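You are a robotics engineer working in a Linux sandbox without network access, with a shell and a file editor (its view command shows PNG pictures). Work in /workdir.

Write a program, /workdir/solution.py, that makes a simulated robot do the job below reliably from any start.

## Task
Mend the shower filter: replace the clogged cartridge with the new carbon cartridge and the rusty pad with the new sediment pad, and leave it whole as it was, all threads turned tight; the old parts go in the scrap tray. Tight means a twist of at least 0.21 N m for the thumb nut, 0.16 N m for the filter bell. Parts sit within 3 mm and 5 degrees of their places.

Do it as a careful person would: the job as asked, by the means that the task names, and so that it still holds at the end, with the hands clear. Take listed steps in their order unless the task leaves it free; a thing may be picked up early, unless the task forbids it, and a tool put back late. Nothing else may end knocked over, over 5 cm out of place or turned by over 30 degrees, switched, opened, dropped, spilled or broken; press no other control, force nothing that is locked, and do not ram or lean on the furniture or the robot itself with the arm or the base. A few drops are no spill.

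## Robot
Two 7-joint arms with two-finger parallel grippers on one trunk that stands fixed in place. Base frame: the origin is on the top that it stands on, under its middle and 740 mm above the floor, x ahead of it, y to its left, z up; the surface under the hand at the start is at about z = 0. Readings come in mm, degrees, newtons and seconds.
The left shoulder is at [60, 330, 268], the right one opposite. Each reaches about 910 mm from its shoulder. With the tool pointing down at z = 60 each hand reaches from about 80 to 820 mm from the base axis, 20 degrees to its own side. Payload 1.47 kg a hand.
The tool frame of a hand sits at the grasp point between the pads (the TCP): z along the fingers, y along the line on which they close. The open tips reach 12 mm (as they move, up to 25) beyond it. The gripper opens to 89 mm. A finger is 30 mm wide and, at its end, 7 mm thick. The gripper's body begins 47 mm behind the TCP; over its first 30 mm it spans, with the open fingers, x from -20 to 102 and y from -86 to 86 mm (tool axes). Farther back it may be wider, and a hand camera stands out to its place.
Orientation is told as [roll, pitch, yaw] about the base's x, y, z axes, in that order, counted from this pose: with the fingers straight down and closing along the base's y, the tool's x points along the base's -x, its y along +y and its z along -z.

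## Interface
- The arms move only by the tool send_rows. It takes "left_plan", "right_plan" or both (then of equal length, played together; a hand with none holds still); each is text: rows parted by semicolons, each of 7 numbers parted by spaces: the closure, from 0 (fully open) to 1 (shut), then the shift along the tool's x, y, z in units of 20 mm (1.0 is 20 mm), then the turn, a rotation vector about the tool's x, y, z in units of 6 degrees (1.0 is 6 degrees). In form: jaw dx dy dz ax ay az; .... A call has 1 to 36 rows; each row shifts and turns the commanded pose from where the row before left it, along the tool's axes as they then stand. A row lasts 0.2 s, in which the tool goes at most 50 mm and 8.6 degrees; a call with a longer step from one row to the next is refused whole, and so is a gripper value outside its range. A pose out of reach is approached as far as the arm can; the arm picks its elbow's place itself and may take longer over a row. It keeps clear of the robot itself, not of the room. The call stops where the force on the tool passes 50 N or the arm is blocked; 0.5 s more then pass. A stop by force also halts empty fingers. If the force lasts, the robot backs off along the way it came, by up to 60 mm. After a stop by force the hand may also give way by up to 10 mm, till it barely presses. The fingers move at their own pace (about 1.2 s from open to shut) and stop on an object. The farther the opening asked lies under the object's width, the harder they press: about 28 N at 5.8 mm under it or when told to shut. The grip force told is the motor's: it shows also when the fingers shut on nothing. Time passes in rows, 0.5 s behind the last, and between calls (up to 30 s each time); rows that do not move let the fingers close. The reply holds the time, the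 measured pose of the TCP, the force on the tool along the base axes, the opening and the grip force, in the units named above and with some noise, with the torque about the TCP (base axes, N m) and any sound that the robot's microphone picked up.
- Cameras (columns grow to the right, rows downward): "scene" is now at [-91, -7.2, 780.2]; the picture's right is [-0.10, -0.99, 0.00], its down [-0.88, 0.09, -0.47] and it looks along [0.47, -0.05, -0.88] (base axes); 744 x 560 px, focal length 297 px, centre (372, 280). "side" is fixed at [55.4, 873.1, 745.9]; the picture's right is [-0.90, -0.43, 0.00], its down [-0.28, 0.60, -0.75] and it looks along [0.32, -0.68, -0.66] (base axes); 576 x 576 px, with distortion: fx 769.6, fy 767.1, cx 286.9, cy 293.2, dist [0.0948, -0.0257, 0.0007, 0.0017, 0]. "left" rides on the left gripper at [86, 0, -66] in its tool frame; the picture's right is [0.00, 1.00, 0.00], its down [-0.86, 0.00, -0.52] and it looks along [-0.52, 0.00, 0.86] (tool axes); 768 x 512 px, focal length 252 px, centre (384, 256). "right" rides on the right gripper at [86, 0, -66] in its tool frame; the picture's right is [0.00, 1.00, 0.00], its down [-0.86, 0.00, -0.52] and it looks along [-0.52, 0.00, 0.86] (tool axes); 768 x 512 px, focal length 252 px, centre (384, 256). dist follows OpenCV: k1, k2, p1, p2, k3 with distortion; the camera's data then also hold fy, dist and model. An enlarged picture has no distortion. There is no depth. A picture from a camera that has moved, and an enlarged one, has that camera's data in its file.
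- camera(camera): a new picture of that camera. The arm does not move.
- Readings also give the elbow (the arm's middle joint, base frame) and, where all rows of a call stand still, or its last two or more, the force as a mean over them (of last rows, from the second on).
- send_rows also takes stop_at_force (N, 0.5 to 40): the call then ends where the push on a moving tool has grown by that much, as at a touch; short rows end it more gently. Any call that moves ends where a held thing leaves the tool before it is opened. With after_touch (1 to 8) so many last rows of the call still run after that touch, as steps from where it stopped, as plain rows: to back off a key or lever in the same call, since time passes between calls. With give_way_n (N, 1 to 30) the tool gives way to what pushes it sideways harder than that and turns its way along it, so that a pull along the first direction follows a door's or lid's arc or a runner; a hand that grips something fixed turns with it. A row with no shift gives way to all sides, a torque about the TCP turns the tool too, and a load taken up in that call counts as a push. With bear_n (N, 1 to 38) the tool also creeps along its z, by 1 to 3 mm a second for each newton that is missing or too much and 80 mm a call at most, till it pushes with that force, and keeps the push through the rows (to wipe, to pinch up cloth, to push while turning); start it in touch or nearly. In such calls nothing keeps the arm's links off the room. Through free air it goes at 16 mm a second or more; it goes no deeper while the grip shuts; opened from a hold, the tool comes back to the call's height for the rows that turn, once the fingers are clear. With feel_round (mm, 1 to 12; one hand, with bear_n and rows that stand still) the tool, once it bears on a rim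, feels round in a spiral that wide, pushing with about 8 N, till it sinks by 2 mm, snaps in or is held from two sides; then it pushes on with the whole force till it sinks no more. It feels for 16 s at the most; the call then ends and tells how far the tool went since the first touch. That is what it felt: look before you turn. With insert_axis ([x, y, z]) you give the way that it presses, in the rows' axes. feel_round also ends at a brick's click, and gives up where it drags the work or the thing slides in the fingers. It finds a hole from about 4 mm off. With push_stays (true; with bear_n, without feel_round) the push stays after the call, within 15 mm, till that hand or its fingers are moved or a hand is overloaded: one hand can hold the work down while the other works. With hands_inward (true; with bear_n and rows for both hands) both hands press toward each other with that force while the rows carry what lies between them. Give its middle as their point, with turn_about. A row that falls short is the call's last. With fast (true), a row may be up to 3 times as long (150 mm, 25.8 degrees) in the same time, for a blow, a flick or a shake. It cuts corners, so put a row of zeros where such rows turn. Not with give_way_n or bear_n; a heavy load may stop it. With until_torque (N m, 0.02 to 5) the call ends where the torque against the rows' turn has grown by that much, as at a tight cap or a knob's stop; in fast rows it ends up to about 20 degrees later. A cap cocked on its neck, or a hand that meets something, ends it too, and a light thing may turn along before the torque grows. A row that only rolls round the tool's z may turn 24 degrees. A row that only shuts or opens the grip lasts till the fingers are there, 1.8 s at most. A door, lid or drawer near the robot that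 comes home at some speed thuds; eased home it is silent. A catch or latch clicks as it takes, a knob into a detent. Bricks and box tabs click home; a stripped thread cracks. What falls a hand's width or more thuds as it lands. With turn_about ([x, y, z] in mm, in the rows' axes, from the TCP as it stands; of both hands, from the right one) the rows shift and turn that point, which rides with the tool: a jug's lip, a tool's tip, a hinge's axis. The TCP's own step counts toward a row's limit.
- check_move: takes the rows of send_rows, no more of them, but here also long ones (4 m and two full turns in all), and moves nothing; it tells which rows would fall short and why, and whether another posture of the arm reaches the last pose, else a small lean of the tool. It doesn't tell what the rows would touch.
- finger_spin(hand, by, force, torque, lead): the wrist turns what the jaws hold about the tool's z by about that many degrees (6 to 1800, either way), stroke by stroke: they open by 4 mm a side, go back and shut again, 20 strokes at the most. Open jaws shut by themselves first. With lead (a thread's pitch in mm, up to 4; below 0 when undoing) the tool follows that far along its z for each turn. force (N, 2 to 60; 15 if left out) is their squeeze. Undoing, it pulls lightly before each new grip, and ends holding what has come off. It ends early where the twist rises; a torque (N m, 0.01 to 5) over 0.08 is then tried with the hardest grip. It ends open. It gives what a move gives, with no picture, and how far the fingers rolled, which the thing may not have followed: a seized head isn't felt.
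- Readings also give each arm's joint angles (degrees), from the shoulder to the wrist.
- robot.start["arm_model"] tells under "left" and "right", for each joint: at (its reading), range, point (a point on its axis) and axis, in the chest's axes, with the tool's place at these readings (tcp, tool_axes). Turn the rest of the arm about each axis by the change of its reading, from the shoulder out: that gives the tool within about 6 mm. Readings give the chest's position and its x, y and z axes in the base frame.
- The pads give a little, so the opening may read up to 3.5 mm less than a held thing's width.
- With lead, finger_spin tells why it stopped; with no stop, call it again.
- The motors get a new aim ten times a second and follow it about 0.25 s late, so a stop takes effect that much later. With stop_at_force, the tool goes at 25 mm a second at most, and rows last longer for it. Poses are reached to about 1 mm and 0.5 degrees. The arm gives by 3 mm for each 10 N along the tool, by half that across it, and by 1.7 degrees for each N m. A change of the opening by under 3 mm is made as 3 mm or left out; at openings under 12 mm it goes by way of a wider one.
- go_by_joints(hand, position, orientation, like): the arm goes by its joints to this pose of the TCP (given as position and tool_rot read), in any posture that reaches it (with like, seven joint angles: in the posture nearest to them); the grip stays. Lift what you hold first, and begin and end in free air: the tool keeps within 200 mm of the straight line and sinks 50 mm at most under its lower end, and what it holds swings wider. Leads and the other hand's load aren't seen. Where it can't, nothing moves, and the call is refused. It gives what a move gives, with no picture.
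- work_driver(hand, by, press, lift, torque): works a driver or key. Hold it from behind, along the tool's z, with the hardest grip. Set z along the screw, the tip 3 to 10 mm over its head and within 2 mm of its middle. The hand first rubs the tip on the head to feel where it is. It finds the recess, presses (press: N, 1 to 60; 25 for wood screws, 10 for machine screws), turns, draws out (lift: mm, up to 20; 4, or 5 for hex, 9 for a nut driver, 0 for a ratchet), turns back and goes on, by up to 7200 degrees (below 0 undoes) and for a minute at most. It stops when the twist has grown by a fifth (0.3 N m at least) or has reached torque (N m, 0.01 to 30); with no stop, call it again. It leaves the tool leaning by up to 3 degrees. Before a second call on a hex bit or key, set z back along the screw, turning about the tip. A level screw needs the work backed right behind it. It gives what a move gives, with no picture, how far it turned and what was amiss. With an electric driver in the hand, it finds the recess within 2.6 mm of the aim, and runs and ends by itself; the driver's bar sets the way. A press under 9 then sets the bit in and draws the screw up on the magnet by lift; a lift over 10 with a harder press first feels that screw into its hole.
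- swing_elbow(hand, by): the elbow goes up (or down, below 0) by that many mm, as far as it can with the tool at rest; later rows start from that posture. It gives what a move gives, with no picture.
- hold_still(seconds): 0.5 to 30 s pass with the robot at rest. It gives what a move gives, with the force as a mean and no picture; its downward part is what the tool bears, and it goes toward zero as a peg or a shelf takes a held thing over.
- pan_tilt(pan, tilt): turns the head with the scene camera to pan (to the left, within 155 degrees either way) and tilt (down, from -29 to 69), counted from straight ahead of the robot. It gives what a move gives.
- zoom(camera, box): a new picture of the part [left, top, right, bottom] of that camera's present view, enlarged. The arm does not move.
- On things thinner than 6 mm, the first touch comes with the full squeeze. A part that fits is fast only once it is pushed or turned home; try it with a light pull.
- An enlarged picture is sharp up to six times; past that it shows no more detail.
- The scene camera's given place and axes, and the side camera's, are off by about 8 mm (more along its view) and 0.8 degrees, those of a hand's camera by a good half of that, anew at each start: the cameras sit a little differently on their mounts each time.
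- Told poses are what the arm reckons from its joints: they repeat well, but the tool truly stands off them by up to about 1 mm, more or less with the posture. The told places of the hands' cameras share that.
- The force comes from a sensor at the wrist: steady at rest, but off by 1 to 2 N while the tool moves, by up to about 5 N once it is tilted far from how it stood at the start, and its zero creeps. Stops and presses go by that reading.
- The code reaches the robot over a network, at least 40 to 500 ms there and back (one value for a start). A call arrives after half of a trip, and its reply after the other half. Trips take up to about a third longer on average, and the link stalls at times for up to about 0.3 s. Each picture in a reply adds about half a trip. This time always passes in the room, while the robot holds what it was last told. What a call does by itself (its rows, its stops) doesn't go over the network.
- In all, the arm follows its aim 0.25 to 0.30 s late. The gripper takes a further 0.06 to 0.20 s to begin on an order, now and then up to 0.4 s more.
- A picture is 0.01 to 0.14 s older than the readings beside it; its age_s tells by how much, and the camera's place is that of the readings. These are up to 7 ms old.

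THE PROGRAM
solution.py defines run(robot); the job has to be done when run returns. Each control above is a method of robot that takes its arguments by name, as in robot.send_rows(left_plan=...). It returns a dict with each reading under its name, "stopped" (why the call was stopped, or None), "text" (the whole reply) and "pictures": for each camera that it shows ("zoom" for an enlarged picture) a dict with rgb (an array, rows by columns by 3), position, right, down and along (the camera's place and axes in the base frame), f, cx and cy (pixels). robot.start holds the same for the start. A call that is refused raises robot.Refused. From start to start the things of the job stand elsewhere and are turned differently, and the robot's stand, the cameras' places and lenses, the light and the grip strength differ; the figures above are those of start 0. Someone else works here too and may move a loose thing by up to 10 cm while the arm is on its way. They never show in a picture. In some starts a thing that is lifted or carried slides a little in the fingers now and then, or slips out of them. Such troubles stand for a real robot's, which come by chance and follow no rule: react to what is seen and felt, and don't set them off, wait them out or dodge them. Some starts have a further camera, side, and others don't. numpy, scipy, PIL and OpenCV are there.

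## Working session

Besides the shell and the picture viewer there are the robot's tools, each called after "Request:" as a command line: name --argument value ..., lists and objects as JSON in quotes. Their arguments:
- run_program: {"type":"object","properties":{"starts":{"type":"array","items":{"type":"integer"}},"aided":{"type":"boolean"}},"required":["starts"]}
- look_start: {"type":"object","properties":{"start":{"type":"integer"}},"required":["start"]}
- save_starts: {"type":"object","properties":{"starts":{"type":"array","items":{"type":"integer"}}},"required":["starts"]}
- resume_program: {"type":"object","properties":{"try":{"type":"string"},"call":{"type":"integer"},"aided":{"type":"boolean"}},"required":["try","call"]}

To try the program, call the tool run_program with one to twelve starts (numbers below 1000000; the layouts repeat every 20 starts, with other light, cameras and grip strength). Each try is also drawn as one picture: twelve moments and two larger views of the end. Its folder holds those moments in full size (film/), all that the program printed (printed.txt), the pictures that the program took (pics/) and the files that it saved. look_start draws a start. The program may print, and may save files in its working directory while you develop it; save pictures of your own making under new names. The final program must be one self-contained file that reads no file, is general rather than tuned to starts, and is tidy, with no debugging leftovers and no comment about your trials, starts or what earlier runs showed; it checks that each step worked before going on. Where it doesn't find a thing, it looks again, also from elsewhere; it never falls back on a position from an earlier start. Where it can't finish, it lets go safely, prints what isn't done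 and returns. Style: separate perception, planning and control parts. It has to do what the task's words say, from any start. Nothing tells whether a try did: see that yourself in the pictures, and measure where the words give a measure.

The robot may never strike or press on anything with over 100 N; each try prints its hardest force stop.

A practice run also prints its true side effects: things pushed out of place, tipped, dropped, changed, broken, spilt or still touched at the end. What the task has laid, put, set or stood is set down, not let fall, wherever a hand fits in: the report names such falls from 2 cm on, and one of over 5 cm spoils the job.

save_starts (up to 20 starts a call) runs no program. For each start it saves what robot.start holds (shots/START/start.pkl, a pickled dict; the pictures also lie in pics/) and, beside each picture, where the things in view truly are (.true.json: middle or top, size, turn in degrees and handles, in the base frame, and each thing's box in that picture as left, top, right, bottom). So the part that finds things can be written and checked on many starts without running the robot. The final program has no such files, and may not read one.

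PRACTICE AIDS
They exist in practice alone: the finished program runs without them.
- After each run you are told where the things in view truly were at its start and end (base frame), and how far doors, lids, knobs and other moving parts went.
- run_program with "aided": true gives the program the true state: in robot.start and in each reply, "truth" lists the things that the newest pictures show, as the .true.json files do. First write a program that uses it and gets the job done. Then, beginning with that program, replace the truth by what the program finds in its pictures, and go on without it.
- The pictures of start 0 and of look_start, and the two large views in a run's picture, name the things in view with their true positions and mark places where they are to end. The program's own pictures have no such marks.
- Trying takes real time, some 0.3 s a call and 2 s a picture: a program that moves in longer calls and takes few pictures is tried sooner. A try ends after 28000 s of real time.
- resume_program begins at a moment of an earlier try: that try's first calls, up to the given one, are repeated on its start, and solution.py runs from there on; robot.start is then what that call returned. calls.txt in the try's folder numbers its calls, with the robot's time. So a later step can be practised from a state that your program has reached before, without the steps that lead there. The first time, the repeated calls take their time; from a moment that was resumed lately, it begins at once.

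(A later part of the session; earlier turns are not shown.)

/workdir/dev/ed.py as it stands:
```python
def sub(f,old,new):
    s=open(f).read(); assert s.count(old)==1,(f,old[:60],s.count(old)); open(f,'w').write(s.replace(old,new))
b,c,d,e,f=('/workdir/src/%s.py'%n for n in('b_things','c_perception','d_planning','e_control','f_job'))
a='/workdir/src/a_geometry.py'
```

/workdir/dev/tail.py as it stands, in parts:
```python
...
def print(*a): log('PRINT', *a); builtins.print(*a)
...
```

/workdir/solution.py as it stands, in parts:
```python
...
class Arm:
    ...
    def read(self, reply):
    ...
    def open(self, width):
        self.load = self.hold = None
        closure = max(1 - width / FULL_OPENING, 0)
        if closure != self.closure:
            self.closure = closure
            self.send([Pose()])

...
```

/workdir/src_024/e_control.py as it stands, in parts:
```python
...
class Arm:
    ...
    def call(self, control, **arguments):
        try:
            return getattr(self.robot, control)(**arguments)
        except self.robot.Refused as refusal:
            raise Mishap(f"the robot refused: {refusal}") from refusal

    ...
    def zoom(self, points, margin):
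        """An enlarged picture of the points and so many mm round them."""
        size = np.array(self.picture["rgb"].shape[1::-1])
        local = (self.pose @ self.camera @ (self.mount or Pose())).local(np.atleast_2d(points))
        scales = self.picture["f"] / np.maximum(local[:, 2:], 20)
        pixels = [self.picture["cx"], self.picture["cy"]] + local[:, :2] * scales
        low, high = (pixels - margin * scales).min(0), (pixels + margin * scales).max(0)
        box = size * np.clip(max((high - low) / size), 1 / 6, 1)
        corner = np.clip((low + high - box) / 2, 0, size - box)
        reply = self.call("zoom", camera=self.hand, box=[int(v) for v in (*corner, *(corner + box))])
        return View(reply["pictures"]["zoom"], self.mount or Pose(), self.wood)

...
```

View /workdir/v/a.png

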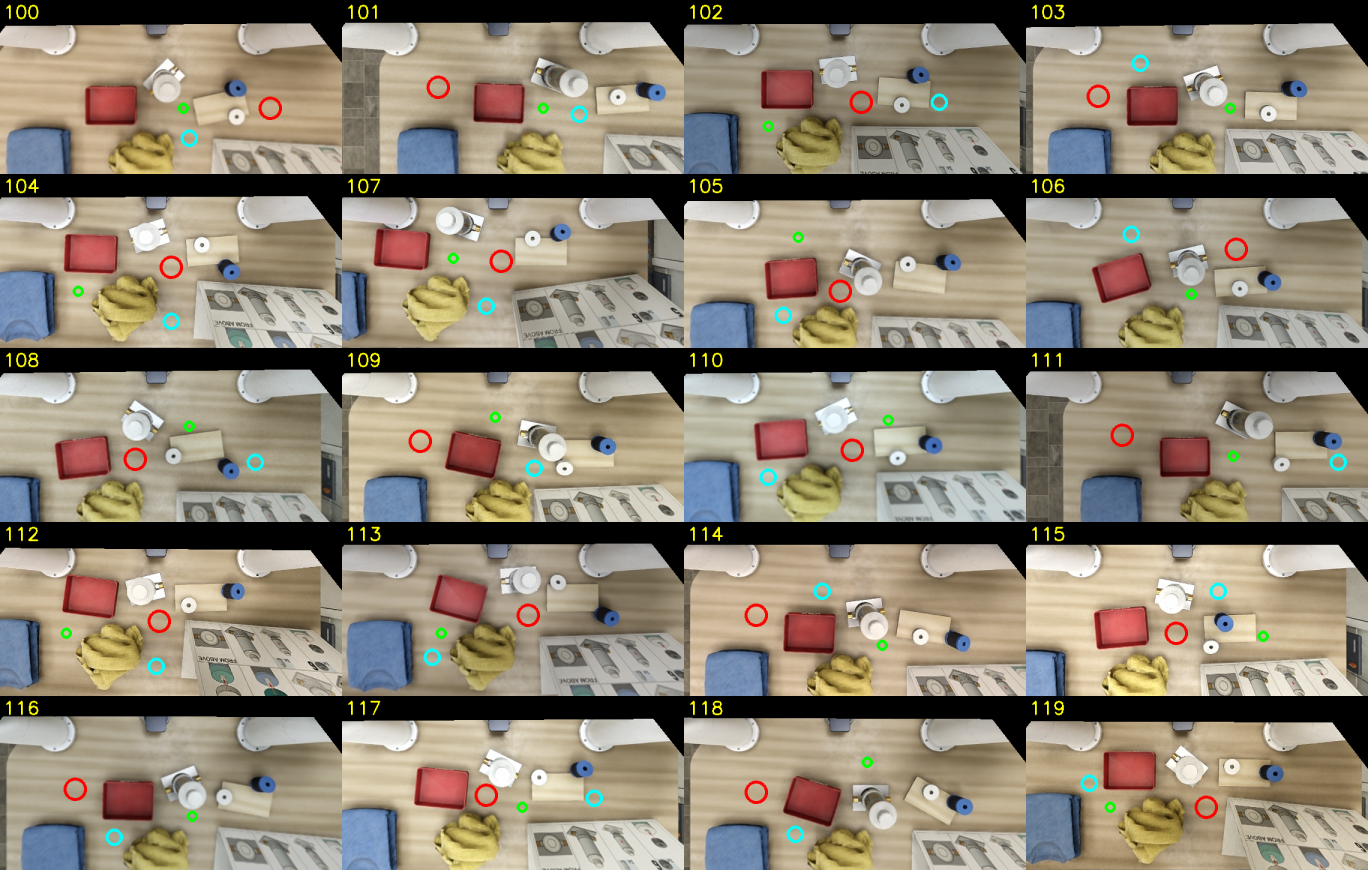

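```bash
cd /workdir && python build.py final && awk 'length>100{print FILENAME": "FNR": "length}' solution.py; python -m pyflakes solution.py 2>&1 | head; python - <<'EOF'
import ast,re,collections
s=open('solution.py').read(); t=ast.parse(s)
names=[n.name for n in ast.walk(t) if isinstance(n,(ast.FunctionDef,ast.ClassDef))]
for n in t.body:
    if isinstance(n,ast.Assign):
        for x in ast.walk(n.targets[0]):
            if isinstance(x,ast.Name): names.append(x.id)
for n in names:
    if len(re.findall(r'\b'+n+r'\b',s))<2 and not n.startswith('__'): print('unused',n)
EOF
cat build.py; cat dev/x_drop.py; cat dev/tail.py
```

```text
1604 lines
solution.py: 1044: 101
python3.13: No module named pyflakes
import sys,glob,json
a=sys.argv[1:]; s=''.join(open(f).read() for f in sorted(glob.glob('/workdir/src/*.py')))
if 'final' not in a:
    st=[x for x in a if x.endswith('.json')]
    s+=open('/workdir/dev/tail.py').read()+f"CHEAT={'cheat' in a}\nSTATE={json.load(open(st[0])) if st else None}\n"+''.join(open(x).read() for x in a if x.endswith('.py'))
compile(s,'solution.py','exec'); open('/workdir/solution.py','w').write(s); print(len(s.splitlines()),'lines')
# forced slip-outs: once for each step
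MODE = 'low'
_done = set()
def _drop(arm, why):
    log('PRINT FORCED DROP', why, arm.load.name, _r(arm.pose.p)); k = {f'{arm.hand}_plan': None}
    for j in (1 - (arm.load.width + 14) / 89, 1.0):
        r = arm.robot.send_rows(**{f'{arm.hand}_plan': f'{j:.3f} 0 0 0 0 0 0'})
    arm.send([Pose()])
def _due(arm):
    key = len(_CTX['job'].to_do)
    if arm.load and key not in _done: _done.add(key); return True
_rise, _feel, _move = Arm.rise, Arm.feel_to, Arm.move
def rise(s, h):
    if MODE == 'low' and _due(s): s.move(s.pose.raised(30)); _drop(s, 'rise')
    return _rise(s, h)
def feel_to(s, end, **k):
    if MODE == 'low' and k.get('force') == 8 and _due(s): _feel(s, s.pose.raised(30), **k); _drop(s, 'stem')
    return _feel(s, end, **k)
def move(s, end):
    if MODE == 'high' and s.load and flat_distance(s.pose.p, end.p) > 70 and _due(s):
        ps = path(s.hand, s.pose, end); _move(s, ps[int(len(ps) * 0.6)]); _drop(s, 'carry')
    return _move(s, end)
Arm.rise, Arm.feel_to, Arm.move = rise, feel_to, move


# ============================ dev tail ============================
import json, pickle, builtins, time, traceback, base64
_LOG = open('log.txt', 'w', buffering=1); _META = []; _TRUTH = {}; _CTX = {'tag': ''}
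def log(*a): _LOG.write(' '.join(str(x) for x in a) + '\n')
def print(*a): log('PRINT', *a); builtins.print(*a)
def _r(x, n=1): return str(np.round(np.asarray(x, float), n).tolist()).replace(' ', '')
def _who():
    return '/'.join(f.name for f in traceback.extract_stack() if f.name not in ('<module>', '<lambda>', '<genexpr>', '<listcomp>', 'run', 'persist', 'bring', 'call', 'send', 'f', '_who', 'main', 'wrapped', '_step') and f.filename == __file__)[-44:]
class Spy:
    def __init__(s, robot):
        s.r = robot; s.start = robot.start; s.Refused = robot.Refused; s.n = 0; s.last = robot.start; s.upd(robot.start)
    def upd(s, r):
        if 'left_position' in r: s.last = r
        if 'truth' in r:
            for t in r['truth']: _TRUTH[t['name']] = dict(t, n=s.n)
    def __getattr__(s, name):
        def f(**k):
            s.n += 1; _CTX['n'] = s.n
            h = k.get('hand') or k.get('camera') or ('left' if 'left_plan' in k else 'right')
            try: r = getattr(s.r, name)(**k)
            except s.r.Refused as e: log(s.n, 'REFUSED', name, e, k); s.n -= 1; raise
            s.upd(r)
            if name in ('camera', 'zoom'):
                a = _CTX['job'].arm; m = a.mount or Pose()
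                _META.append(dict(n=s.n, tag=_who(), hand=h, p=s.last[h + '_position'], r=s.last[h + '_tool_rot'], w=s.last[h + '_grip_width'], load=a.load and a.load.name,
                                  mount=[*m.p, *turn_vector(m.R)], wood=None if a.wood is None else a.wood.tolist(), stack=[p.name for p in _CTX['job'].scene.stack], truth={k: v for k, v in _TRUTH.items() if v['n'] == s.n}))
                json.dump(_META, open('meta.json', 'w')); log(s.n, name, _who())
            elif name == 'check_move':
                t = r.get(h + ' hand would fall short', '')
                if t: log(s.n, 'check', _who(), t[:110])
            else:
                st = r['stopped'] or ''; ex = [a for a in r if 'out of reach' in a or 'sound' in a or 'heard' in a]
                log(f"{s.n} {_who()} t={r['t']} {h[0]} p={_r(r[h+'_position'])} r={_r(r[h+'_tool_rot'])} F={_r(r[h+'_contact_force'])} Tz={r[h+'_ft_torque'][2]} j7={r[h+'_joint angles'][6]:.0f} w={r[h+'_grip_width']}/{r[h+'_grip_force']:.0f}", ('STOP ' + st[:130]) if st else '', [(a, str(r[a])[:80]) for a in ex] or '')
            return r
        return f
def _err(name, p):
    t = _TRUTH.get(name)
    return f"err {_r(p - t['centre'])} Ttilt {t['tilt']} Tyaw {t['yaw']}" + ('' if t['n'] == _CTX['n'] else ' (old)') if t else ''
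def _note(**k):
    if _META: _META[-1].setdefault('calls', []).append(k); json.dump(_META, open('meta.json', 'w'))
def _pl(p): return None if p is None else [*p.p, *turn_vector(p.R)]
_bf = best_fit
def best_fit(*a, **k):
    f = _bf(*a, **k); _CTX['fit'] = f; return f
_mp = measure_part
def measure_part(view, part, guesses, span, axis=UP, **kw):
    t0 = time.time(); p = _mp(view, part, guesses, span, axis, **kw); f = _CTX['fit']; q = p or f.pose
    inner, outer, height = part.face
    tones = np.median(sample(view.tones, view.project(q(circle((inner + 2 * outer) / 3) + UP * (height - 3)))[None])[0], 0)
    log(f"   PART {part.name} {'ok' if p else 'NONE'} sup {f.support:.2f} foot {_r(q.p)} freez {f.pose.p[2]:.1f} freetilt {angle(f.pose.axis, axis):.1f} tilt {q.tilt:.1f} col {_r(tones, 2)} {_err(part.name, part.middle(q))} {time.time()-t0:.1f}s")
    _note(fn='part', part=part.name, guess=_pl(guesses[0]), span=span, axis=list(axis), out=_pl(p))
    T = _TRUTH.get(part.name)
    if p is None and CHEAT and T and T['n'] == _CTX['n'] and np.linalg.norm(part.middle(guesses[0]) - T['centre']) < 14 and T['tilt'] < 3:
        log('   CHEAT'); return Pose(np.array(T['centre']) - UP * part.height / 2 + (UP * (part.seat - T['foot_top_z'][0]) if abs(part.seat - T['foot_top_z'][0]) < 1.5 else 0), swing(guesses[0].axis, UP) @ guesses[0].R)
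    return p
_ft = find_toppled
def find_toppled(view, part, guess):
    p = _ft(view, part, guess); f = _CTX['fit']
    if part is NUT: return p
    log(f"   TOPPLED {part.name} {'ok' if p else 'NONE'} sup {f.support:.2f} mid {_r(part.middle(f.pose))} axis {_r(f.pose.axis, 2)} {_err(part.name, part.middle(f.pose))}"); return p
_mh = measure_head
def measure_head(view, stack, guess):
    p = _mh(view, stack, guess); f = _CTX['fit']
    log(f"   HEAD {'ok' if p else 'NONE'} sup {f.support:.2f} p {_r(f.pose.p)} top {_r(f.pose(UP*128))} yaw {f.pose.yaw:.1f} tilt {f.pose.tilt:.2f} {_err('filter head', f.pose(UP*64))}")
    _note(fn='head', guess=_pl(guess), out=_pl(p))
    if p is None and CHEAT: log('   CHEAT'); T = _TRUTH['filter head']; return upright(*T['centre'][:2], 0, T['yaw'])
    return p
_fh = find_head
def find_head(view, near, span):
    t0 = time.time(); p = _fh(view, near, span); f = _CTX['fit']
    log(f"   FINDHEAD {'ok' if p else 'NONE'} sup {f.support:.2f} p {_r(f.pose.p)} yaw {f.pose.yaw:.1f} {_err('filter head', f.pose(UP*64))} {time.time()-t0:.1f}s"); _note(fn='find_head', near=list(near), span=span); return p
_mt = measure_tray
def measure_tray(view, guess, span=14):
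    p = _mt(view, guess, span); f = _CTX['fit']
    log(f"   TRAY {'ok' if p else 'NONE'} sup {f.support:.2f} p {_r(f.pose.p)} yaw {f.pose.yaw:.1f} {_err('scrap tray', f.pose(UP*15))}"); _note(fn='tray', guess=_pl(guess)); return p
_fb = find_board
def find_board(view, near):
    p = _fb(view, near); f = _CTX['fit']
    log(f"   BOARD {'ok' if p else 'NONE'} sup {f.support:.2f} p {_r(f.pose.p)} yaw {f.pose.yaw:.1f} {_err('spares board', f.pose(UP*4))}"); return p
_cal = calibrate
def calibrate(views, shape, guess):
    m = _cal(views, shape, guess); log('   MOUNT', len(views), m and (_r(m.p), _r(turn_vector(m.R), 2))); return m
_bring = Job.bring
def _step(self, part, goal):
    log(f'==== {part.name} -> {goal} (call {_CTX["n"]})'); _dump(self); return _bring(self, part, goal)
Job.bring = _step
_PARTS = {p.name: p for p in (OLD_CARTRIDGE, NEW_CARTRIDGE, RING, OLD_PAD, NEW_PAD, NUT, BELL)}
def _dump(j):
    sc = j.scene
    def arm(a): return dict(hand=a.hand, closure=a.closure, load=a.load and a.load.name, hold=_pl(a.hold), mount=_pl(a.mount), wood=None if a.wood is None else a.wood.tolist(), camera=_pl(a.camera), picture=a.picture and {k: a.picture[k] for k in ('f', 'cx', 'cy')})
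    json.dump(dict(arm=arm(j.arm), idle=arm(j.idle), stack=[p.name for p in sc.stack], loose={p.name: _pl(q) for p, q in sc.loose.items()}, head=_pl(sc.head), tray=_pl(sc.tray), board=_pl(sc.board), leaflet=_pl(sc.leaflet),
                   tightened=[p.name for p in j.tightened], left=len(j.to_do), maps=base64.b64encode(cv2.imencode('.png', np.hstack([sc.bare, sc.clutter]).clip(0, 255).astype(np.uint8))[1]).decode()), open(f'state_{_CTX["n"]}.json', 'w'))
def _load(j, d):
    P = lambda v: None if v is None else Pose(v[:3], turn(v[3:])); sc = j.scene
    if j.arm.hand != d['arm']['hand']: j.arm, j.idle = j.idle, j.arm
    for a, e in ((j.arm, d['arm']), (j.idle, d['idle'])):
        a.closure = e['closure']; a.load = _PARTS.get(e['load']); a.hold = P(e['hold']); a.mount = P(e['mount']); a.wood = None if e['wood'] is None else np.array(e['wood']); a.camera = P(e['camera'])
        a.picture = e['picture'] and dict(e['picture'], rgb=np.zeros((512, 768, 3)))
    sc.stack = [_PARTS[n] for n in d['stack']]; sc.loose = {_PARTS[n]: P(v) for n, v in d['loose'].items()}
    for k in ('head', 'tray', 'board', 'leaflet'): setattr(sc, k, P(d[k]))
    j.tightened = {_PARTS[n] for n in d['tightened']}; j.to_do = j.to_do[-d['left']:]
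    sc.bare, sc.clutter = np.hsplit(cv2.imdecode(np.frombuffer(base64.b64decode(d['maps']), np.uint8), 0).astype(float), 2)
    j.begin = lambda: None
def run(robot):
    _CTX['n'] = 0; spy = Spy(robot); job = _CTX['job'] = Job(spy)
    if STATE: _load(job, STATE)
    try: main(job, spy)
    except Exception: log(traceback.format_exc()); raise
    log('END t', spy.last['t'], 'calls', spy.n)
def main(job, spy): job.run()
```

```bash
cd /workdir && cat > /tmp/e2.py <<'EOF'
exec(open('/workdir/dev/ed.py').read())
sub(e,"""        reply = self.call("zoom", camera=self.hand, box=[int(v) for v in (*corner, *(corner + box))])
""","""        edges = [int(edge) for edge in (*corner, *(corner + box))]
        reply = self.call("zoom", camera=self.hand, box=edges)
""")
EOF
python /tmp/e2.py && python build.py && cp -r src src_026
```

```text
1719 lines
```

Request:
run_program --starts '[142,143,144,145,146,148,149,150,151,152,153,154]' --aided true

```text
start 142: the program ran to its end; ended at 1226 s after 816 calls; force stops 0; side effects: sf bell on the floor; picture: runs/026_start142/film.png
truly, at the start (base frame, mm): filter head middle [171.0, -7.0, 64.0], turned -84.0 degrees; new carbon cartridge middle [188.0, 243.0, 26.0], turned -21.0 degrees; mineral ring middle [171.0, -7.0, 96.0], turned -84.0 degrees; new sediment pad middle [283.0, 197.0, 14.0], turned 128.0 degrees; filter bell middle [171.0, -7.0, 102.0], turned -84.0 degrees; clogged cartridge middle [171.0, -7.0, 67.0], turned -84.0 degrees; rusty pad middle [171.0, -7.0, 110.0], turned -84.0 degrees; scrap top [232.0, -168.0, 4.0], turned -90.0 degrees; shower filter leaflet middle [455.0, 247.0, 133.0], turned -90.0 degrees; yellow t-shirt middle [420.0, -96.0, 28.0], its own corners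 (two of the hem, then the upper outer ends) [[357.0, -78.0, 2.0], [386.0, -165.0, 2.0], [416.0, -192.0, 1.0], [376.0, -14.0, 1.0]], the middle of its top edge [520.0, -117.0, 2.0], 20% lying open; folded blue t-shirt middle [417.0, -425.0, 31.0], turned -89.0 degrees; folded blue t-shirt middle [427.0, -420.0, 10.0], turned -91.0 degrees; scrap tray middle [232.0, -168.0, 15.0], turned -90.0 degrees; spares board middle [245.0, 209.0, 4.0], turned -94.0 degrees; iron heat dial middle [770.0, -125.0, 218.0], turned to 0.0 degrees (shut 0.0, open 270.0); iron middle [770.0, -140.0, 215.0], turned 90.0 degrees
truly, at the end (base frame, mm): filter head middle [170.0, -7.0, 64.0], turned -87.0 degrees; new carbon cartridge middle [170.0, -6.0, 67.0], turned -65.0 degrees; mineral ring middle [170.0, -7.0, 96.0], turned -73.0 degrees; new sediment pad middle [170.0, -7.0, 110.0], turned 80.0 degrees; thumb nut middle [170.0, -7.0, 123.0], turned 152.0 degrees; filter bell middle [18.0, 670.0, -707.0], turned 69.0 degrees; clogged cartridge middle [231.0, -202.0, 25.0], turned -123.0 degrees; rusty pad middle [231.0, -132.0, 10.0], turned -64.0 degrees; scrap top [232.0, -168.0, 4.0], turned -90.0 degrees; scrap tray middle [232.0, -168.0, 15.0], turned -90.0 degrees; yellow t-shirt middle [420.0, -96.0, 28.0], its own corners (two of the hem, then the upper outer ends) [[357.0, -78.0, 2.0], [386.0, -165.0, 2.0], [416.0, -192.0, 1.0], [376.0, -14.0, 1.0]], the middle of its top edge [520.0, -117.0, 2.0], 20% lying open; spares board middle [245.0, 209.0, 4.0], turned -94.0 degrees
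truly, parts that move: iron heat dial turns from 0 (shut) to 270 (open) degrees: 0 at the start, 0 to 0 on the way, 0 at the end
Trouble: the filter bell left the fingers.
Trouble: the filter bell is not in sight.
Trouble: the filter bell is not in sight.
Trouble: the filter bell is not in sight.
Trouble: the filter bell is not in sight.
Trouble: the filter bell is not in sight.
Trouble: the filter bell is not where it was expected.
Giving up: the filter bell is not where it was expected.
Not done: the filter bell is to go on the filter.

start 143: the program ran to its end; ended at 1027 s after 558 calls; force stops 0; side effects: none; picture: runs/026_start143/film.png
truly, at the start (base frame, mm): filter head middle [214.0, 71.0, 64.0], turned -71.0 degrees; new carbon cartridge middle [231.0, 350.0, 26.0], turned -110.0 degrees; mineral ring middle [214.0, 71.0, 96.0], turned -71.0 degrees; new sediment pad middle [311.0, 275.0, 14.0], turned -57.0 degrees; thumb nut middle [214.0, 71.0, 123.0], turned -71.0 degrees; filter bell middle [214.0, 71.0, 102.0], turned -71.0 degrees; clogged cartridge middle [214.0, 71.0, 67.0], turned -71.0 degrees; rusty pad middle [214.0, 71.0, 110.0], turned -71.0 degrees; scrap top [285.0, -95.0, 4.0], turned -90.0 degrees; shower filter leaflet middle [467.0, 351.0, 133.0], turned -91.0 degrees; spares board middle [290.0, 291.0, 4.0], turned -92.0 degrees; yellow t-shirt middle [470.0, 4.0, 28.0], its own corners (two of the hem, then the upper outer ends) [[407.0, 22.0, 2.0], [436.0, -65.0, 2.0], [466.0, -92.0, 1.0], [426.0, 86.0, 1.0]], the middle of its top edge [570.0, -17.0, 2.0], 20% lying open; scrap tray middle [285.0, -95.0, 15.0], turned -90.0 degrees; folded blue t-shirt middle [467.0, -325.0, 31.0], turned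 -89.0 degrees; folded blue t-shirt middle [477.0, -321.0, 10.0], turned -91.0 degrees
truly, at the end (base frame, mm): filter head middle [212.0, 71.0, 64.0], turned -82.0 degrees; new carbon cartridge middle [212.0, 71.0, 67.0], turned 178.0 degrees; mineral ring middle [212.0, 71.0, 96.0], turned -73.0 degrees; new sediment pad middle [213.0, 71.0, 110.0], turned -88.0 degrees; thumb nut middle [212.0, 71.0, 123.0], turned 160.0 degrees; filter bell middle [212.0, 71.0, 102.0], turned -139.0 degrees; clogged cartridge middle [285.0, -61.0, 25.0], turned -88.0 degrees; rusty pad middle [283.0, -131.0, 10.0], turned -68.0 degrees; scrap top [285.0, -95.0, 4.0], turned -90.0 degrees; scrap tray middle [285.0, -95.0, 15.0], turned -90.0 degrees; yellow t-shirt middle [470.0, 4.0, 28.0], its own corners (two of the hem, then the upper outer ends) [[407.0, 22.0, 2.0], [436.0, -65.0, 2.0], [466.0, -92.0, 1.0], [426.0, 86.0, 1.0]], the middle of its top edge [570.0, -17.0, 2.0], 20% lying open
The filter is mended and the old parts are in the scrap tray.

start 144: the program ran to its end; ended at 928 s after 592 calls; force stops 0; side effects: none; picture: runs/026_start144/film.png
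truly, at the start (base frame, mm): filter head middle [145.0, -22.0, 64.0], turned -72.0 degrees; new carbon cartridge middle [250.0, 227.0, 26.0], turned -108.0 degrees; mineral ring middle [145.0, -22.0, 96.0], turned -72.0 degrees; new sediment pad middle [174.0, 147.0, 14.0], turned -97.0 degrees; thumb nut middle [145.0, -22.0, 123.0], turned -72.0 degrees; filter bell middle [145.0, -22.0, 102.0], turned -72.0 degrees; clogged cartridge middle [145.0, -22.0, 67.0], turned -72.0 degrees; rusty pad middle [145.0, -22.0, 110.0], turned -72.0 degrees; scrap top [201.0, -207.0, 4.0], turned -92.0 degrees; yellow t-shirt middle [370.0, -96.0, 28.0], its own corners (two of the hem, then the upper outer ends) [[307.0, -78.0, 2.0], [336.0, -165.0, 2.0], [366.0, -192.0, 1.0], [326.0, -14.0, 1.0]], the middle of its top edge [470.0, -117.0, 2.0], 20% lying open; folded blue t-shirt middle [367.0, -425.0, 31.0], turned -89.0 degrees; folded blue t-shirt middle [377.0, -420.0, 10.0], turned -91.0 degrees; iron heat dial middle [720.0, -125.0, 218.0], turned to 0.0 degrees (shut 0.0, open 270.0); shower filter leaflet middle [405.0, 340.0, 133.0], turned -94.0 degrees; scrap tray middle [201.0, -207.0, 15.0], turned -92.0 degrees; iron middle [720.0, -140.0, 215.0], turned 90.0 degrees
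truly, at the end (base frame, mm): filter head middle [145.0, -23.0, 64.0], turned -66.0 degrees; new carbon cartridge middle [145.0, -23.0, 67.0], turned -68.0 degrees; mineral ring middle [145.0, -24.0, 96.0], turned -87.0 degrees; new sediment pad middle [144.0, -24.0, 110.0], turned -139.0 degrees; thumb nut middle [145.0, -23.0, 123.0], turned -162.0 degrees; filter bell middle [145.0, -23.0, 102.0], turned -156.0 degrees; clogged cartridge middle [203.0, -174.0, 25.0], turned -65.0 degrees; rusty pad middle [197.0, -243.0, 10.0], turned -27.0 degrees; scrap top [201.0, -207.0, 4.0], turned -92.0 degrees; yellow t-shirt middle [370.0, -96.0, 28.0], its own corners (two of the hem, then the upper outer ends) [[307.0, -78.0, 2.0], [336.0, -165.0, 2.0], [366.0, -192.0, 1.0], [326.0, -14.0, 1.0]], the middle of its top edge [470.0, -117.0, 2.0], 20% lying open; spares board middle [194.0, 185.0, 4.0], turned -86.0 degrees; scrap tray middle [201.0, -207.0, 15.0], turned -92.0 degrees
truly, parts that move: iron heat dial turns from 0 (shut) to 270 (open) degrees: 0 at the start, 0 to 0 on the way, 0 at the end
Trouble: the fingers missed the new sediment pad.
The filter is mended and the old parts are in the scrap tray.

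start 145: the program ran to its end; ended at 918 s after 597 calls; force stops 0; side effects: none; picture: runs/026_start145/film.png
truly, at the start (base frame, mm): filter head middle [251.0, 65.0, 64.0], turned -114.0 degrees; new carbon cartridge middle [232.0, 337.0, 26.0], turned -101.0 degrees; mineral ring middle [251.0, 65.0, 96.0], turned -114.0 degrees; new sediment pad middle [238.0, 215.0, 14.0], turned 119.0 degrees; thumb nut middle [251.0, 65.0, 123.0], turned -114.0 degrees; filter bell middle [251.0, 65.0, 102.0], turned -114.0 degrees; clogged cartridge middle [251.0, 65.0, 67.0], turned -114.0 degrees; rusty pad middle [251.0, 65.0, 110.0], turned -114.0 degrees; scrap top [282.0, -156.0, 4.0], turned -86.0 degrees; shower filter leaflet middle [515.0, 311.0, 133.0], turned -92.0 degrees; spares board middle [284.0, 260.0, 4.0], turned -97.0 degrees; yellow t-shirt middle [470.0, -46.0, 28.0], its own corners (two of the hem, then the upper outer ends) [[407.0, -28.0, 2.0], [436.0, -115.0, 2.0], [466.0, -142.0, 1.0], [426.0, 36.0, 1.0]], the middle of its top edge [570.0, -67.0, 2.0], 20% lying open; scrap tray middle [282.0, -156.0, 15.0], turned -86.0 degrees; folded blue t-shirt middle [467.0, -375.0, 31.0], turned -89.0 degrees
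truly, at the end (base frame, mm): filter head middle [253.0, 65.0, 64.0], turned -119.0 degrees; new carbon cartridge middle [253.0, 65.0, 67.0], turned -116.0 degrees; mineral ring middle [252.0, 65.0, 96.0], turned -118.0 degrees; new sediment pad middle [254.0, 66.0, 110.0], turned 92.0 degrees; thumb nut middle [253.0, 65.0, 123.0], turned 26.0 degrees; filter bell middle [253.0, 65.0, 102.0], turned -157.0 degrees; clogged cartridge middle [280.0, -122.0, 25.0], turned -115.0 degrees; rusty pad middle [285.0, -191.0, 10.0], turned -133.0 degrees; scrap top [282.0, -156.0, 4.0], turned -86.0 degrees; scrap tray middle [282.0, -156.0, 15.0], turned -86.0 degrees
Trouble: the new carbon cartridge is not where it was expected.
The filter is mended and the old parts are in the scrap tray.

start 146: the program ran to its end; ended at 922 s after 574 calls; force stops 0; side effects: none; picture: runs/026_start146/film.png
truly, at the start (base frame, mm): filter head middle [227.0, 20.0, 64.0], turned -76.0 degrees; new carbon cartridge middle [285.0, 270.0, 29.0], turned -166.0 degrees; mineral ring middle [227.0, 20.0, 96.0], turned -76.0 degrees; new sediment pad middle [315.0, 184.0, 14.0], turned 147.0 degrees; thumb nut middle [227.0, 20.0, 123.0], turned -76.0 degrees; filter bell middle [227.0, 20.0, 102.0], turned -76.0 degrees; clogged cartridge middle [227.0, 20.0, 67.0], turned -76.0 degrees; rusty pad middle [227.0, 20.0, 110.0], turned -76.0 degrees; scrap top [280.0, -193.0, 4.0], turned -74.0 degrees; shower filter leaflet middle [484.0, 327.0, 133.0], turned -94.0 degrees; yellow t-shirt middle [470.0, -96.0, 28.0], its own corners (two of the hem, then the upper outer ends) [[407.0, -78.0, 2.0], [436.0, -165.0, 2.0], [466.0, -192.0, 1.0], [426.0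, -14.0, 1.0]], the middle of its top edge [570.0, -117.0, 2.0], 20% lying open; spares board middle [295.0, 192.0, 4.0], turned -86.0 degrees; scrap tray middle [280.0, -193.0, 15.0], turned -74.0 degrees; folded blue t-shirt middle [467.0, -425.0, 31.0], turned -89.0 degrees
truly, at the end (base frame, mm): filter head middle [228.0, 18.0, 64.0], turned -77.0 degrees; new carbon cartridge middle [229.0, 18.0, 67.0], turned 146.0 degrees; mineral ring middle [229.0, 18.0, 96.0], turned -74.0 degrees; new sediment pad middle [229.0, 18.0, 110.0], turned 117.0 degrees; thumb nut middle [228.0, 18.0, 123.0], turned 124.0 degrees; filter bell middle [228.0, 18.0, 102.0], turned -125.0 degrees; clogged cartridge middle [271.0, -160.0, 25.0], turned -89.0 degrees; rusty pad middle [290.0, -227.0, 10.0], turned -70.0 degrees; scrap top [280.0, -193.0, 4.0], turned -74.0 degrees; scrap tray middle [280.0, -193.0, 15.0], turned -74.0 degrees; spares board middle [295.0, 192.0, 4.0], turned -86.0 degrees
The filter is mended and the old parts are in the scrap tray.

start 148: the program ran to its end; ended at 930 s after 587 calls; force stops 0; side effects: none; picture: runs/026_start148/film.png
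truly, at the start (base frame, mm): filter head middle [180.0, -46.0, 64.0], turned -126.0 degrees; new carbon cartridge middle [332.0, 227.0, 21.0], turned 13.0 degrees; mineral ring middle [180.0, -46.0, 96.0], turned -126.0 degrees; new sediment pad middle [293.0, 54.0, 14.0], turned 173.0 degrees; thumb nut middle [180.0, -46.0, 123.0], turned -126.0 degrees; filter bell middle [180.0, -46.0, 102.0], turned -126.0 degrees; clogged cartridge middle [180.0, -46.0, 67.0], turned -126.0 degrees; rusty pad middle [180.0, -46.0, 110.0], turned -126.0 degrees; scrap top [297.0, -234.0, 4.0], turned -84.0 degrees; folded blue t-shirt middle [467.0, -475.0, 31.0], turned -89.0 degrees; shower filter leaflet middle [514.0, 275.0, 133.0], turned -91.0 degrees; spares board middle [267.0, 133.0, 4.0], turned -82.0 degrees; folded blue t-shirt middle [477.0, -471.0, 10.0], turned -91.0 degrees; yellow t-shirt middle [470.0, -146.0, 28.0], its own corners (two of the hem, then the upper outer ends) [[407.0, -128.0, 2.0], [436.0, -215.0, 2.0], [466.0, -242.0, 1.0], [426.0, -64.0, 1.0]], the middle of its top edge [570.0, -167.0, 2.0], 20% lying open; scrap tray middle [297.0, -234.0, 15.0], turned -84.0 degrees
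truly, at the end (base frame, mm): filter head middle [182.0, -46.0, 64.0], turned -136.0 degrees; new carbon cartridge middle [182.0, -46.0, 67.0], turned -39.0 degrees; mineral ring middle [182.0, -46.0, 96.0], turned -37.0 degrees; new sediment pad middle [181.0, -46.0, 110.0], turned 140.0 degrees; thumb nut middle [182.0, -46.0, 123.0], turned 52.0 degrees; filter bell middle [182.0, -46.0, 102.0], turned -77.0 degrees; clogged cartridge middle [295.0, -200.0, 25.0], turned -125.0 degrees; rusty pad middle [300.0, -268.0, 10.0], turned -165.0 degrees; scrap top [297.0, -234.0, 4.0], turned -84.0 degrees; spares board middle [267.0, 133.0, 4.0], turned -82.0 degrees
Trouble: the mineral ring is not where it was expected.
The filter is mended and the old parts are in the scrap tray.

start 149: the program ran to its end; ended at 1246 s after 865 calls; force stops 0; side effects: sf bell on the floor; picture: runs/026_start149/film.png
truly, at the start (base frame, mm): filter head middle [230.0, 128.0, 64.0], turned -101.0 degrees; new carbon cartridge middle [256.0, 328.0, 29.0], turned 29.0 degrees; mineral ring middle [230.0, 128.0, 96.0], turned -101.0 degrees; new sediment pad middle [334.0, 214.0, 13.0], turned 102.0 degrees; thumb nut middle [230.0, 128.0, 123.0], turned -101.0 degrees; filter bell middle [230.0, 128.0, 102.0], turned -101.0 degrees; clogged cartridge middle [230.0, 128.0, 67.0], turned -101.0 degrees; rusty pad middle [230.0, 128.0, 110.0], turned -101.0 degrees; scrap top [288.0, -79.0, 4.0], turned -102.0 degrees; yellow t-shirt middle [470.0, 4.0, 28.0], its own corners (two of the hem, then the upper outer ends) [[407.0, 22.0, 2.0], [436.0, -65.0, 2.0], [466.0, -92.0, 1.0], [426.0, 86.0, 1.0]], the middle of its top edge [570.0, -17.0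, 2.0], 20% lying open; shower filter leaflet middle [497.0, 330.0, 133.0], turned -88.0 degrees; scrap tray middle [288.0, -79.0, 15.0], turned -102.0 degrees; iron heat dial middle [820.0, -25.0, 218.0], turned to 0.0 degrees (shut 0.0, open 270.0); iron middle [820.0, -40.0, 215.0], turned 90.0 degrees; spares board middle [290.0, 295.0, 4.0], turned -90.0 degrees; folded blue t-shirt middle [467.0, -325.0, 31.0], turned -89.0 degrees
truly, at the end (base frame, mm): filter head middle [228.0, 127.0, 64.0], turned -111.0 degrees; new carbon cartridge middle [228.0, 127.0, 67.0], turned -19.0 degrees; mineral ring middle [228.0, 127.0, 96.0], turned -135.0 degrees; new sediment pad middle [228.0, 126.0, 110.0], turned 73.0 degrees; thumb nut middle [228.0, 127.0, 123.0], turned 146.0 degrees; filter bell middle [34.0, -1068.0, -707.0], turned -7.0 degrees; clogged cartridge middle [295.0, -45.0, 25.0], turned -129.0 degrees; rusty pad middle [282.0, -113.0, 10.0], turned -172.0 degrees; scrap top [288.0, -79.0, 4.0], turned -102.0 degrees; shower filter leaflet middle [497.0, 330.0, 133.0], turned -88.0 degrees; spares board middle [290.0, 295.0, 4.0], turned -90.0 degrees
truly, parts that move: iron heat dial turns from 0 (shut) to 270 (open) degrees: 0 at the start, 0 to 0 on the way, 0 at the end
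Trouble: the mineral ring left the fingers.
Trouble: the filter bell left the fingers.
Trouble: the filter bell is not in sight.
Trouble: the filter bell is not in sight.
Trouble: the filter bell is not in sight.
Trouble: the filter bell is not in sight.
Trouble: the filter bell is not in sight.
Trouble: the filter bell is not in sight.
Giving up: the filter bell is not in sight.
Not done: the filter bell is to go on the filter.

start 150: the program ran to its end; ended at 867 s after 544 calls; force stops 0; side effects: none; picture: runs/026_start150/film.png
truly, at the start (base frame, mm): filter head middle [165.0, -15.0, 64.0], turned -65.0 degrees; new carbon cartridge middle [252.0, 279.0, 29.0], turned -113.0 degrees; mineral ring middle [165.0, -15.0, 96.0], turned -65.0 degrees; new sediment pad middle [299.0, 184.0, 13.0], turned 112.0 degrees; thumb nut middle [165.0, -15.0, 123.0], turned -65.0 degrees; filter bell middle [165.0, -15.0, 102.0], turned -65.0 degrees; clogged cartridge middle [165.0, -15.0, 67.0], turned -65.0 degrees; rusty pad middle [165.0, -15.0, 110.0], turned -65.0 degrees; scrap top [239.0, -189.0, 4.0], turned -86.0 degrees; yellow t-shirt middle [420.0, -96.0, 28.0], its own corners (two of the hem, then the upper outer ends) [[357.0, -78.0, 2.0], [386.0, -165.0, 2.0], [416.0, -192.0, 1.0], [376.0, -14.0, 1.0]], the middle of its top edge [520.0, -117.0, 2.0], 20% lying open; scrap tray middle [239.0, -189.0, 15.0], turned -86.0 degrees; folded blue t-shirt middle [417.0, -425.0, 31.0], turned -89.0 degrees; folded blue t-shirt middle [427.0, -420.0, 10.0], turned -91.0 degrees; spares board middle [248.0, 196.0, 4.0], turned -86.0 degrees; shower filter leaflet middle [446.0, 330.0, 133.0], turned -89.0 degrees
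truly, at the end (base frame, mm): filter head middle [165.0, -12.0, 64.0], turned -69.0 degrees; new carbon cartridge middle [165.0, -12.0, 67.0], turned -176.0 degrees; mineral ring middle [165.0, -12.0, 96.0], turned -69.0 degrees; new sediment pad middle [165.0, -12.0, 110.0], turned 170.0 degrees; thumb nut middle [165.0, -12.0, 123.0], turned -127.0 degrees; filter bell middle [165.0, -12.0, 102.0], turned -9.0 degrees; clogged cartridge middle [236.0, -155.0, 25.0], turned -45.0 degrees; rusty pad middle [241.0, -224.0, 10.0], turned -107.0 degrees; scrap top [239.0, -189.0, 4.0], turned -86.0 degrees; yellow t-shirt middle [420.0, -96.0, 28.0], its own corners (two of the hem, then the upper outer ends) [[357.0, -78.0, 2.0], [386.0, -165.0, 2.0], [416.0, -192.0, 1.0], [376.0, -14.0, 1.0]], the middle of its top edge [520.0, -117.0, 2.0], 20% lying open; scrap tray middle [239.0, -189.0, 15.0], turned -86.0 degrees; spares board middle [248.0, 196.0, 4.0], turned -86.0 degrees
truly, parts that move: iron heat dial turns from 0 (shut) to 270 (open) degrees: 0 at the start, 0 to 0 on the way, 0 at the end
The filter is mended and the old parts are in the scrap tray.

start 151: the program ran to its end; ended at 863 s after 563 calls; force stops 0; side effects: none; picture: runs/026_start151/film.png
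truly, at the start (base frame, mm): filter head middle [179.0, 179.0, 64.0], turned -116.0 degrees; new carbon cartridge middle [240.0, 452.0, 29.0], turned 90.0 degrees; mineral ring middle [179.0, 179.0, 96.0], turned -116.0 degrees; new sediment pad middle [321.0, 321.0, 11.0], turned 162.0 degrees; thumb nut middle [179.0, 179.0, 123.0], turned -116.0 degrees; filter bell middle [179.0, 179.0, 102.0], turned -116.0 degrees; clogged cartridge middle [179.0, 179.0, 67.0], turned -116.0 degrees; rusty pad middle [179.0, 179.0, 110.0], turned -116.0 degrees; scrap top [296.0, 8.0, 4.0], turned -89.0 degrees; shower filter leaflet middle [501.0, 540.0, 133.0], turned -90.0 degrees; spares board middle [263.0, 391.0, 4.0], turned -89.0 degrees; yellow t-shirt middle [470.0, 104.0, 28.0], its own corners (two of the hem, then the upper outer ends) [[407.0, 122.0, 2.0], [436.0, 35.0, 2.0], [466.0, 8.0, 1.0], [426.0, 186.0, 1.0]], the middle of its top edge [570.0, 83.0, 2.0], 20% lying open; scrap tray middle [296.0, 8.0, 15.0], turned -89.0 degrees; folded blue t-shirt middle [467.0, -225.0, 31.0], turned -89.0 degrees
truly, at the end (base frame, mm): filter head middle [178.0, 179.0, 64.0], turned -137.0 degrees; new carbon cartridge middle [178.0, 179.0, 67.0], turned -13.0 degrees; mineral ring middle [177.0, 179.0, 96.0], turned -118.0 degrees; new sediment pad middle [178.0, 180.0, 110.0], turned 97.0 degrees; thumb nut middle [178.0, 179.0, 123.0], turned 105.0 degrees; filter bell middle [178.0, 179.0, 102.0], turned 174.0 degrees; clogged cartridge middle [295.0, 42.0, 25.0], turned -134.0 degrees; rusty pad middle [295.0, -27.0, 10.0], turned -174.0 degrees; scrap top [296.0, 8.0, 4.0], turned -89.0 degrees; scrap tray middle [296.0, 8.0, 15.0], turned -89.0 degrees
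The filter is mended and the old parts are in the scrap tray.

start 152: the simulator could not run this start; take another

start 153: the program ran to its end; ended at 980 s after 598 calls; force stops 0; side effects: none; picture: runs/026_start153/film.png
truly, at the start (base frame, mm): filter head middle [131.0, 68.0, 64.0], turned -86.0 degrees; new carbon cartridge middle [246.0, 341.0, 26.0], turned 136.0 degrees; mineral ring middle [131.0, 68.0, 96.0], turned -86.0 degrees; new sediment pad middle [140.0, 193.0, 13.0], turned -19.0 degrees; thumb nut middle [131.0, 68.0, 123.0], turned -86.0 degrees; filter bell middle [131.0, 68.0, 102.0], turned -86.0 degrees; clogged cartridge middle [131.0, 68.0, 67.0], turned -86.0 degrees; rusty pad middle [131.0, 68.0, 110.0], turned -86.0 degrees; scrap top [189.0, -124.0, 4.0], turned -105.0 degrees; yellow t-shirt middle [370.0, -46.0, 28.0], its own corners (two of the hem, then the upper outer ends) [[307.0, -28.0, 2.0], [336.0, -115.0, 2.0], [366.0, -142.0, 1.0], [326.0, 36.0, 1.0]], the middle of its top edge [470.0, -67.0, 2.0], 20% lying open; shower filter leaflet middle [410.0, 349.0, 133.0], turned -88.0 degrees; iron heat dial middle [720.0, -75.0, 218.0], turned to 0.0 degrees (shut 0.0, open 270.0); iron middle [720.0, -90.0, 215.0], turned 90.0 degrees; scrap tray middle [189.0, -124.0, 15.0], turned -105.0 degrees; spares board middle [190.0, 245.0, 4.0], turned -90.0 degrees; folded blue t-shirt middle [367.0, -375.0, 31.0], turned -89.0 degrees
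truly, at the end (base frame, mm): filter head middle [129.0, 68.0, 64.0], turned -98.0 degrees; new carbon cartridge middle [129.0, 68.0, 67.0], turned 40.0 degrees; mineral ring middle [129.0, 68.0, 96.0], turned -120.0 degrees; new sediment pad middle [129.0, 68.0, 110.0], turned -1.0 degrees; thumb nut middle [129.0, 68.0, 123.0], turned 150.0 degrees; filter bell middle [129.0, 68.0, 102.0], turned -174.0 degrees; clogged cartridge middle [198.0, -87.0, 25.0], turned -81.0 degrees; rusty pad middle [181.0, -159.0, 10.0], turned -83.0 degrees; scrap top [189.0, -124.0, 4.0], turned -105.0 degrees; yellow t-shirt middle [370.0, -46.0, 28.0], its own corners (two of the hem, then the upper outer ends) [[307.0, -28.0, 2.0], [336.0, -115.0, 2.0], [366.0, -142.0, 1.0], [326.0, 36.0, 1.0]], the middle of its top edge [470.0, -67.0, 2.0], 20% lying open; scrap tray middle [189.0, -124.0, 15.0], turned -105.0 degrees
truly, parts that move: iron heat dial turns from 0 (shut) to 270 (open) degrees: 0 at the start, 0 to 0 on the way, 0 at the end
Trouble: the new sediment pad is not where it was expected.
The filter is mended and the old parts are in the scrap tray.

start 154: the program ran to its end; ended at 924 s after 571 calls; force stops 0; side effects: none; picture: runs/026_start154/film.png
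truly, at the start (base frame, mm): filter head middle [238.0, 82.0, 64.0], turned -83.0 degrees; new carbon cartridge middle [323.0, 370.0, 26.0], turned 175.0 degrees; mineral ring middle [238.0, 82.0, 96.0], turned -83.0 degrees; new sediment pad middle [313.0, 259.0, 14.0], turned 68.0 degrees; thumb nut middle [238.0, 82.0, 123.0], turned -83.0 degrees; filter bell middle [238.0, 82.0, 102.0], turned -83.0 degrees; clogged cartridge middle [238.0, 82.0, 67.0], turned -83.0 degrees; rusty pad middle [238.0, 82.0, 110.0], turned -83.0 degrees; scrap top [300.0, -95.0, 4.0], turned -92.0 degrees; iron heat dial middle [820.0, -25.0, 218.0], turned to 0.0 degrees (shut 0.0, open 270.0); shower filter leaflet middle [508.0, 432.0, 133.0], turned -89.0 degrees; yellow t-shirt middle [470.0, 4.0, 28.0], its own corners (two of the hem, then the upper outer ends) [[407.0, 22.0, 2.0], [436.0, -65.0, 2.0], [466.0, -92.0, 1.0], [426.0, 86.0, 1.0]], the middle of its top edge [570.0, -17.0, 2.0], 20% lying open; iron middle [820.0, -40.0, 215.0], turned 90.0 degrees; spares board middle [285.0, 275.0, 4.0], turned -99.0 degrees; folded blue t-shirt middle [467.0, -325.0, 31.0], turned -89.0 degrees; scrap tray middle [300.0, -95.0, 15.0], turned -92.0 degrees
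truly, at the end (base frame, mm): filter head middle [240.0, 82.0, 64.0], turned -93.0 degrees; new carbon cartridge middle [240.0, 82.0, 67.0], turned 106.0 degrees; mineral ring middle [240.0, 83.0, 96.0], turned -92.0 degrees; new sediment pad middle [240.0, 82.0, 110.0], turned 15.0 degrees; thumb nut middle [240.0, 82.0, 123.0], turned 179.0 degrees; filter bell middle [240.0, 82.0, 102.0], turned 173.0 degrees; clogged cartridge middle [301.0, -61.0, 25.0], turned -102.0 degrees; rusty pad middle [299.0, -130.0, 10.0], turned -140.0 degrees; scrap top [300.0, -95.0, 4.0], turned -92.0 degrees; scrap tray middle [300.0, -95.0, 15.0], turned -92.0 degrees; yellow t-shirt middle [470.0, 4.0, 28.0], its own corners (two of the hem, then the upper outer ends) [[407.0, 22.0, 2.0], [436.0, -65.0, 2.0], [466.0, -92.0, 1.0], [426.0, 86.0, 1.0]], the middle of its top edge [570.0, -17.0, 2.0], 20% lying open
truly, parts that move: iron heat dial turns from 0 (shut) to 270 (open) degrees: 0 at the start, 0 to 0 on the way, 0 at the end
The filter is mended and the old parts are in the scrap tray.
```

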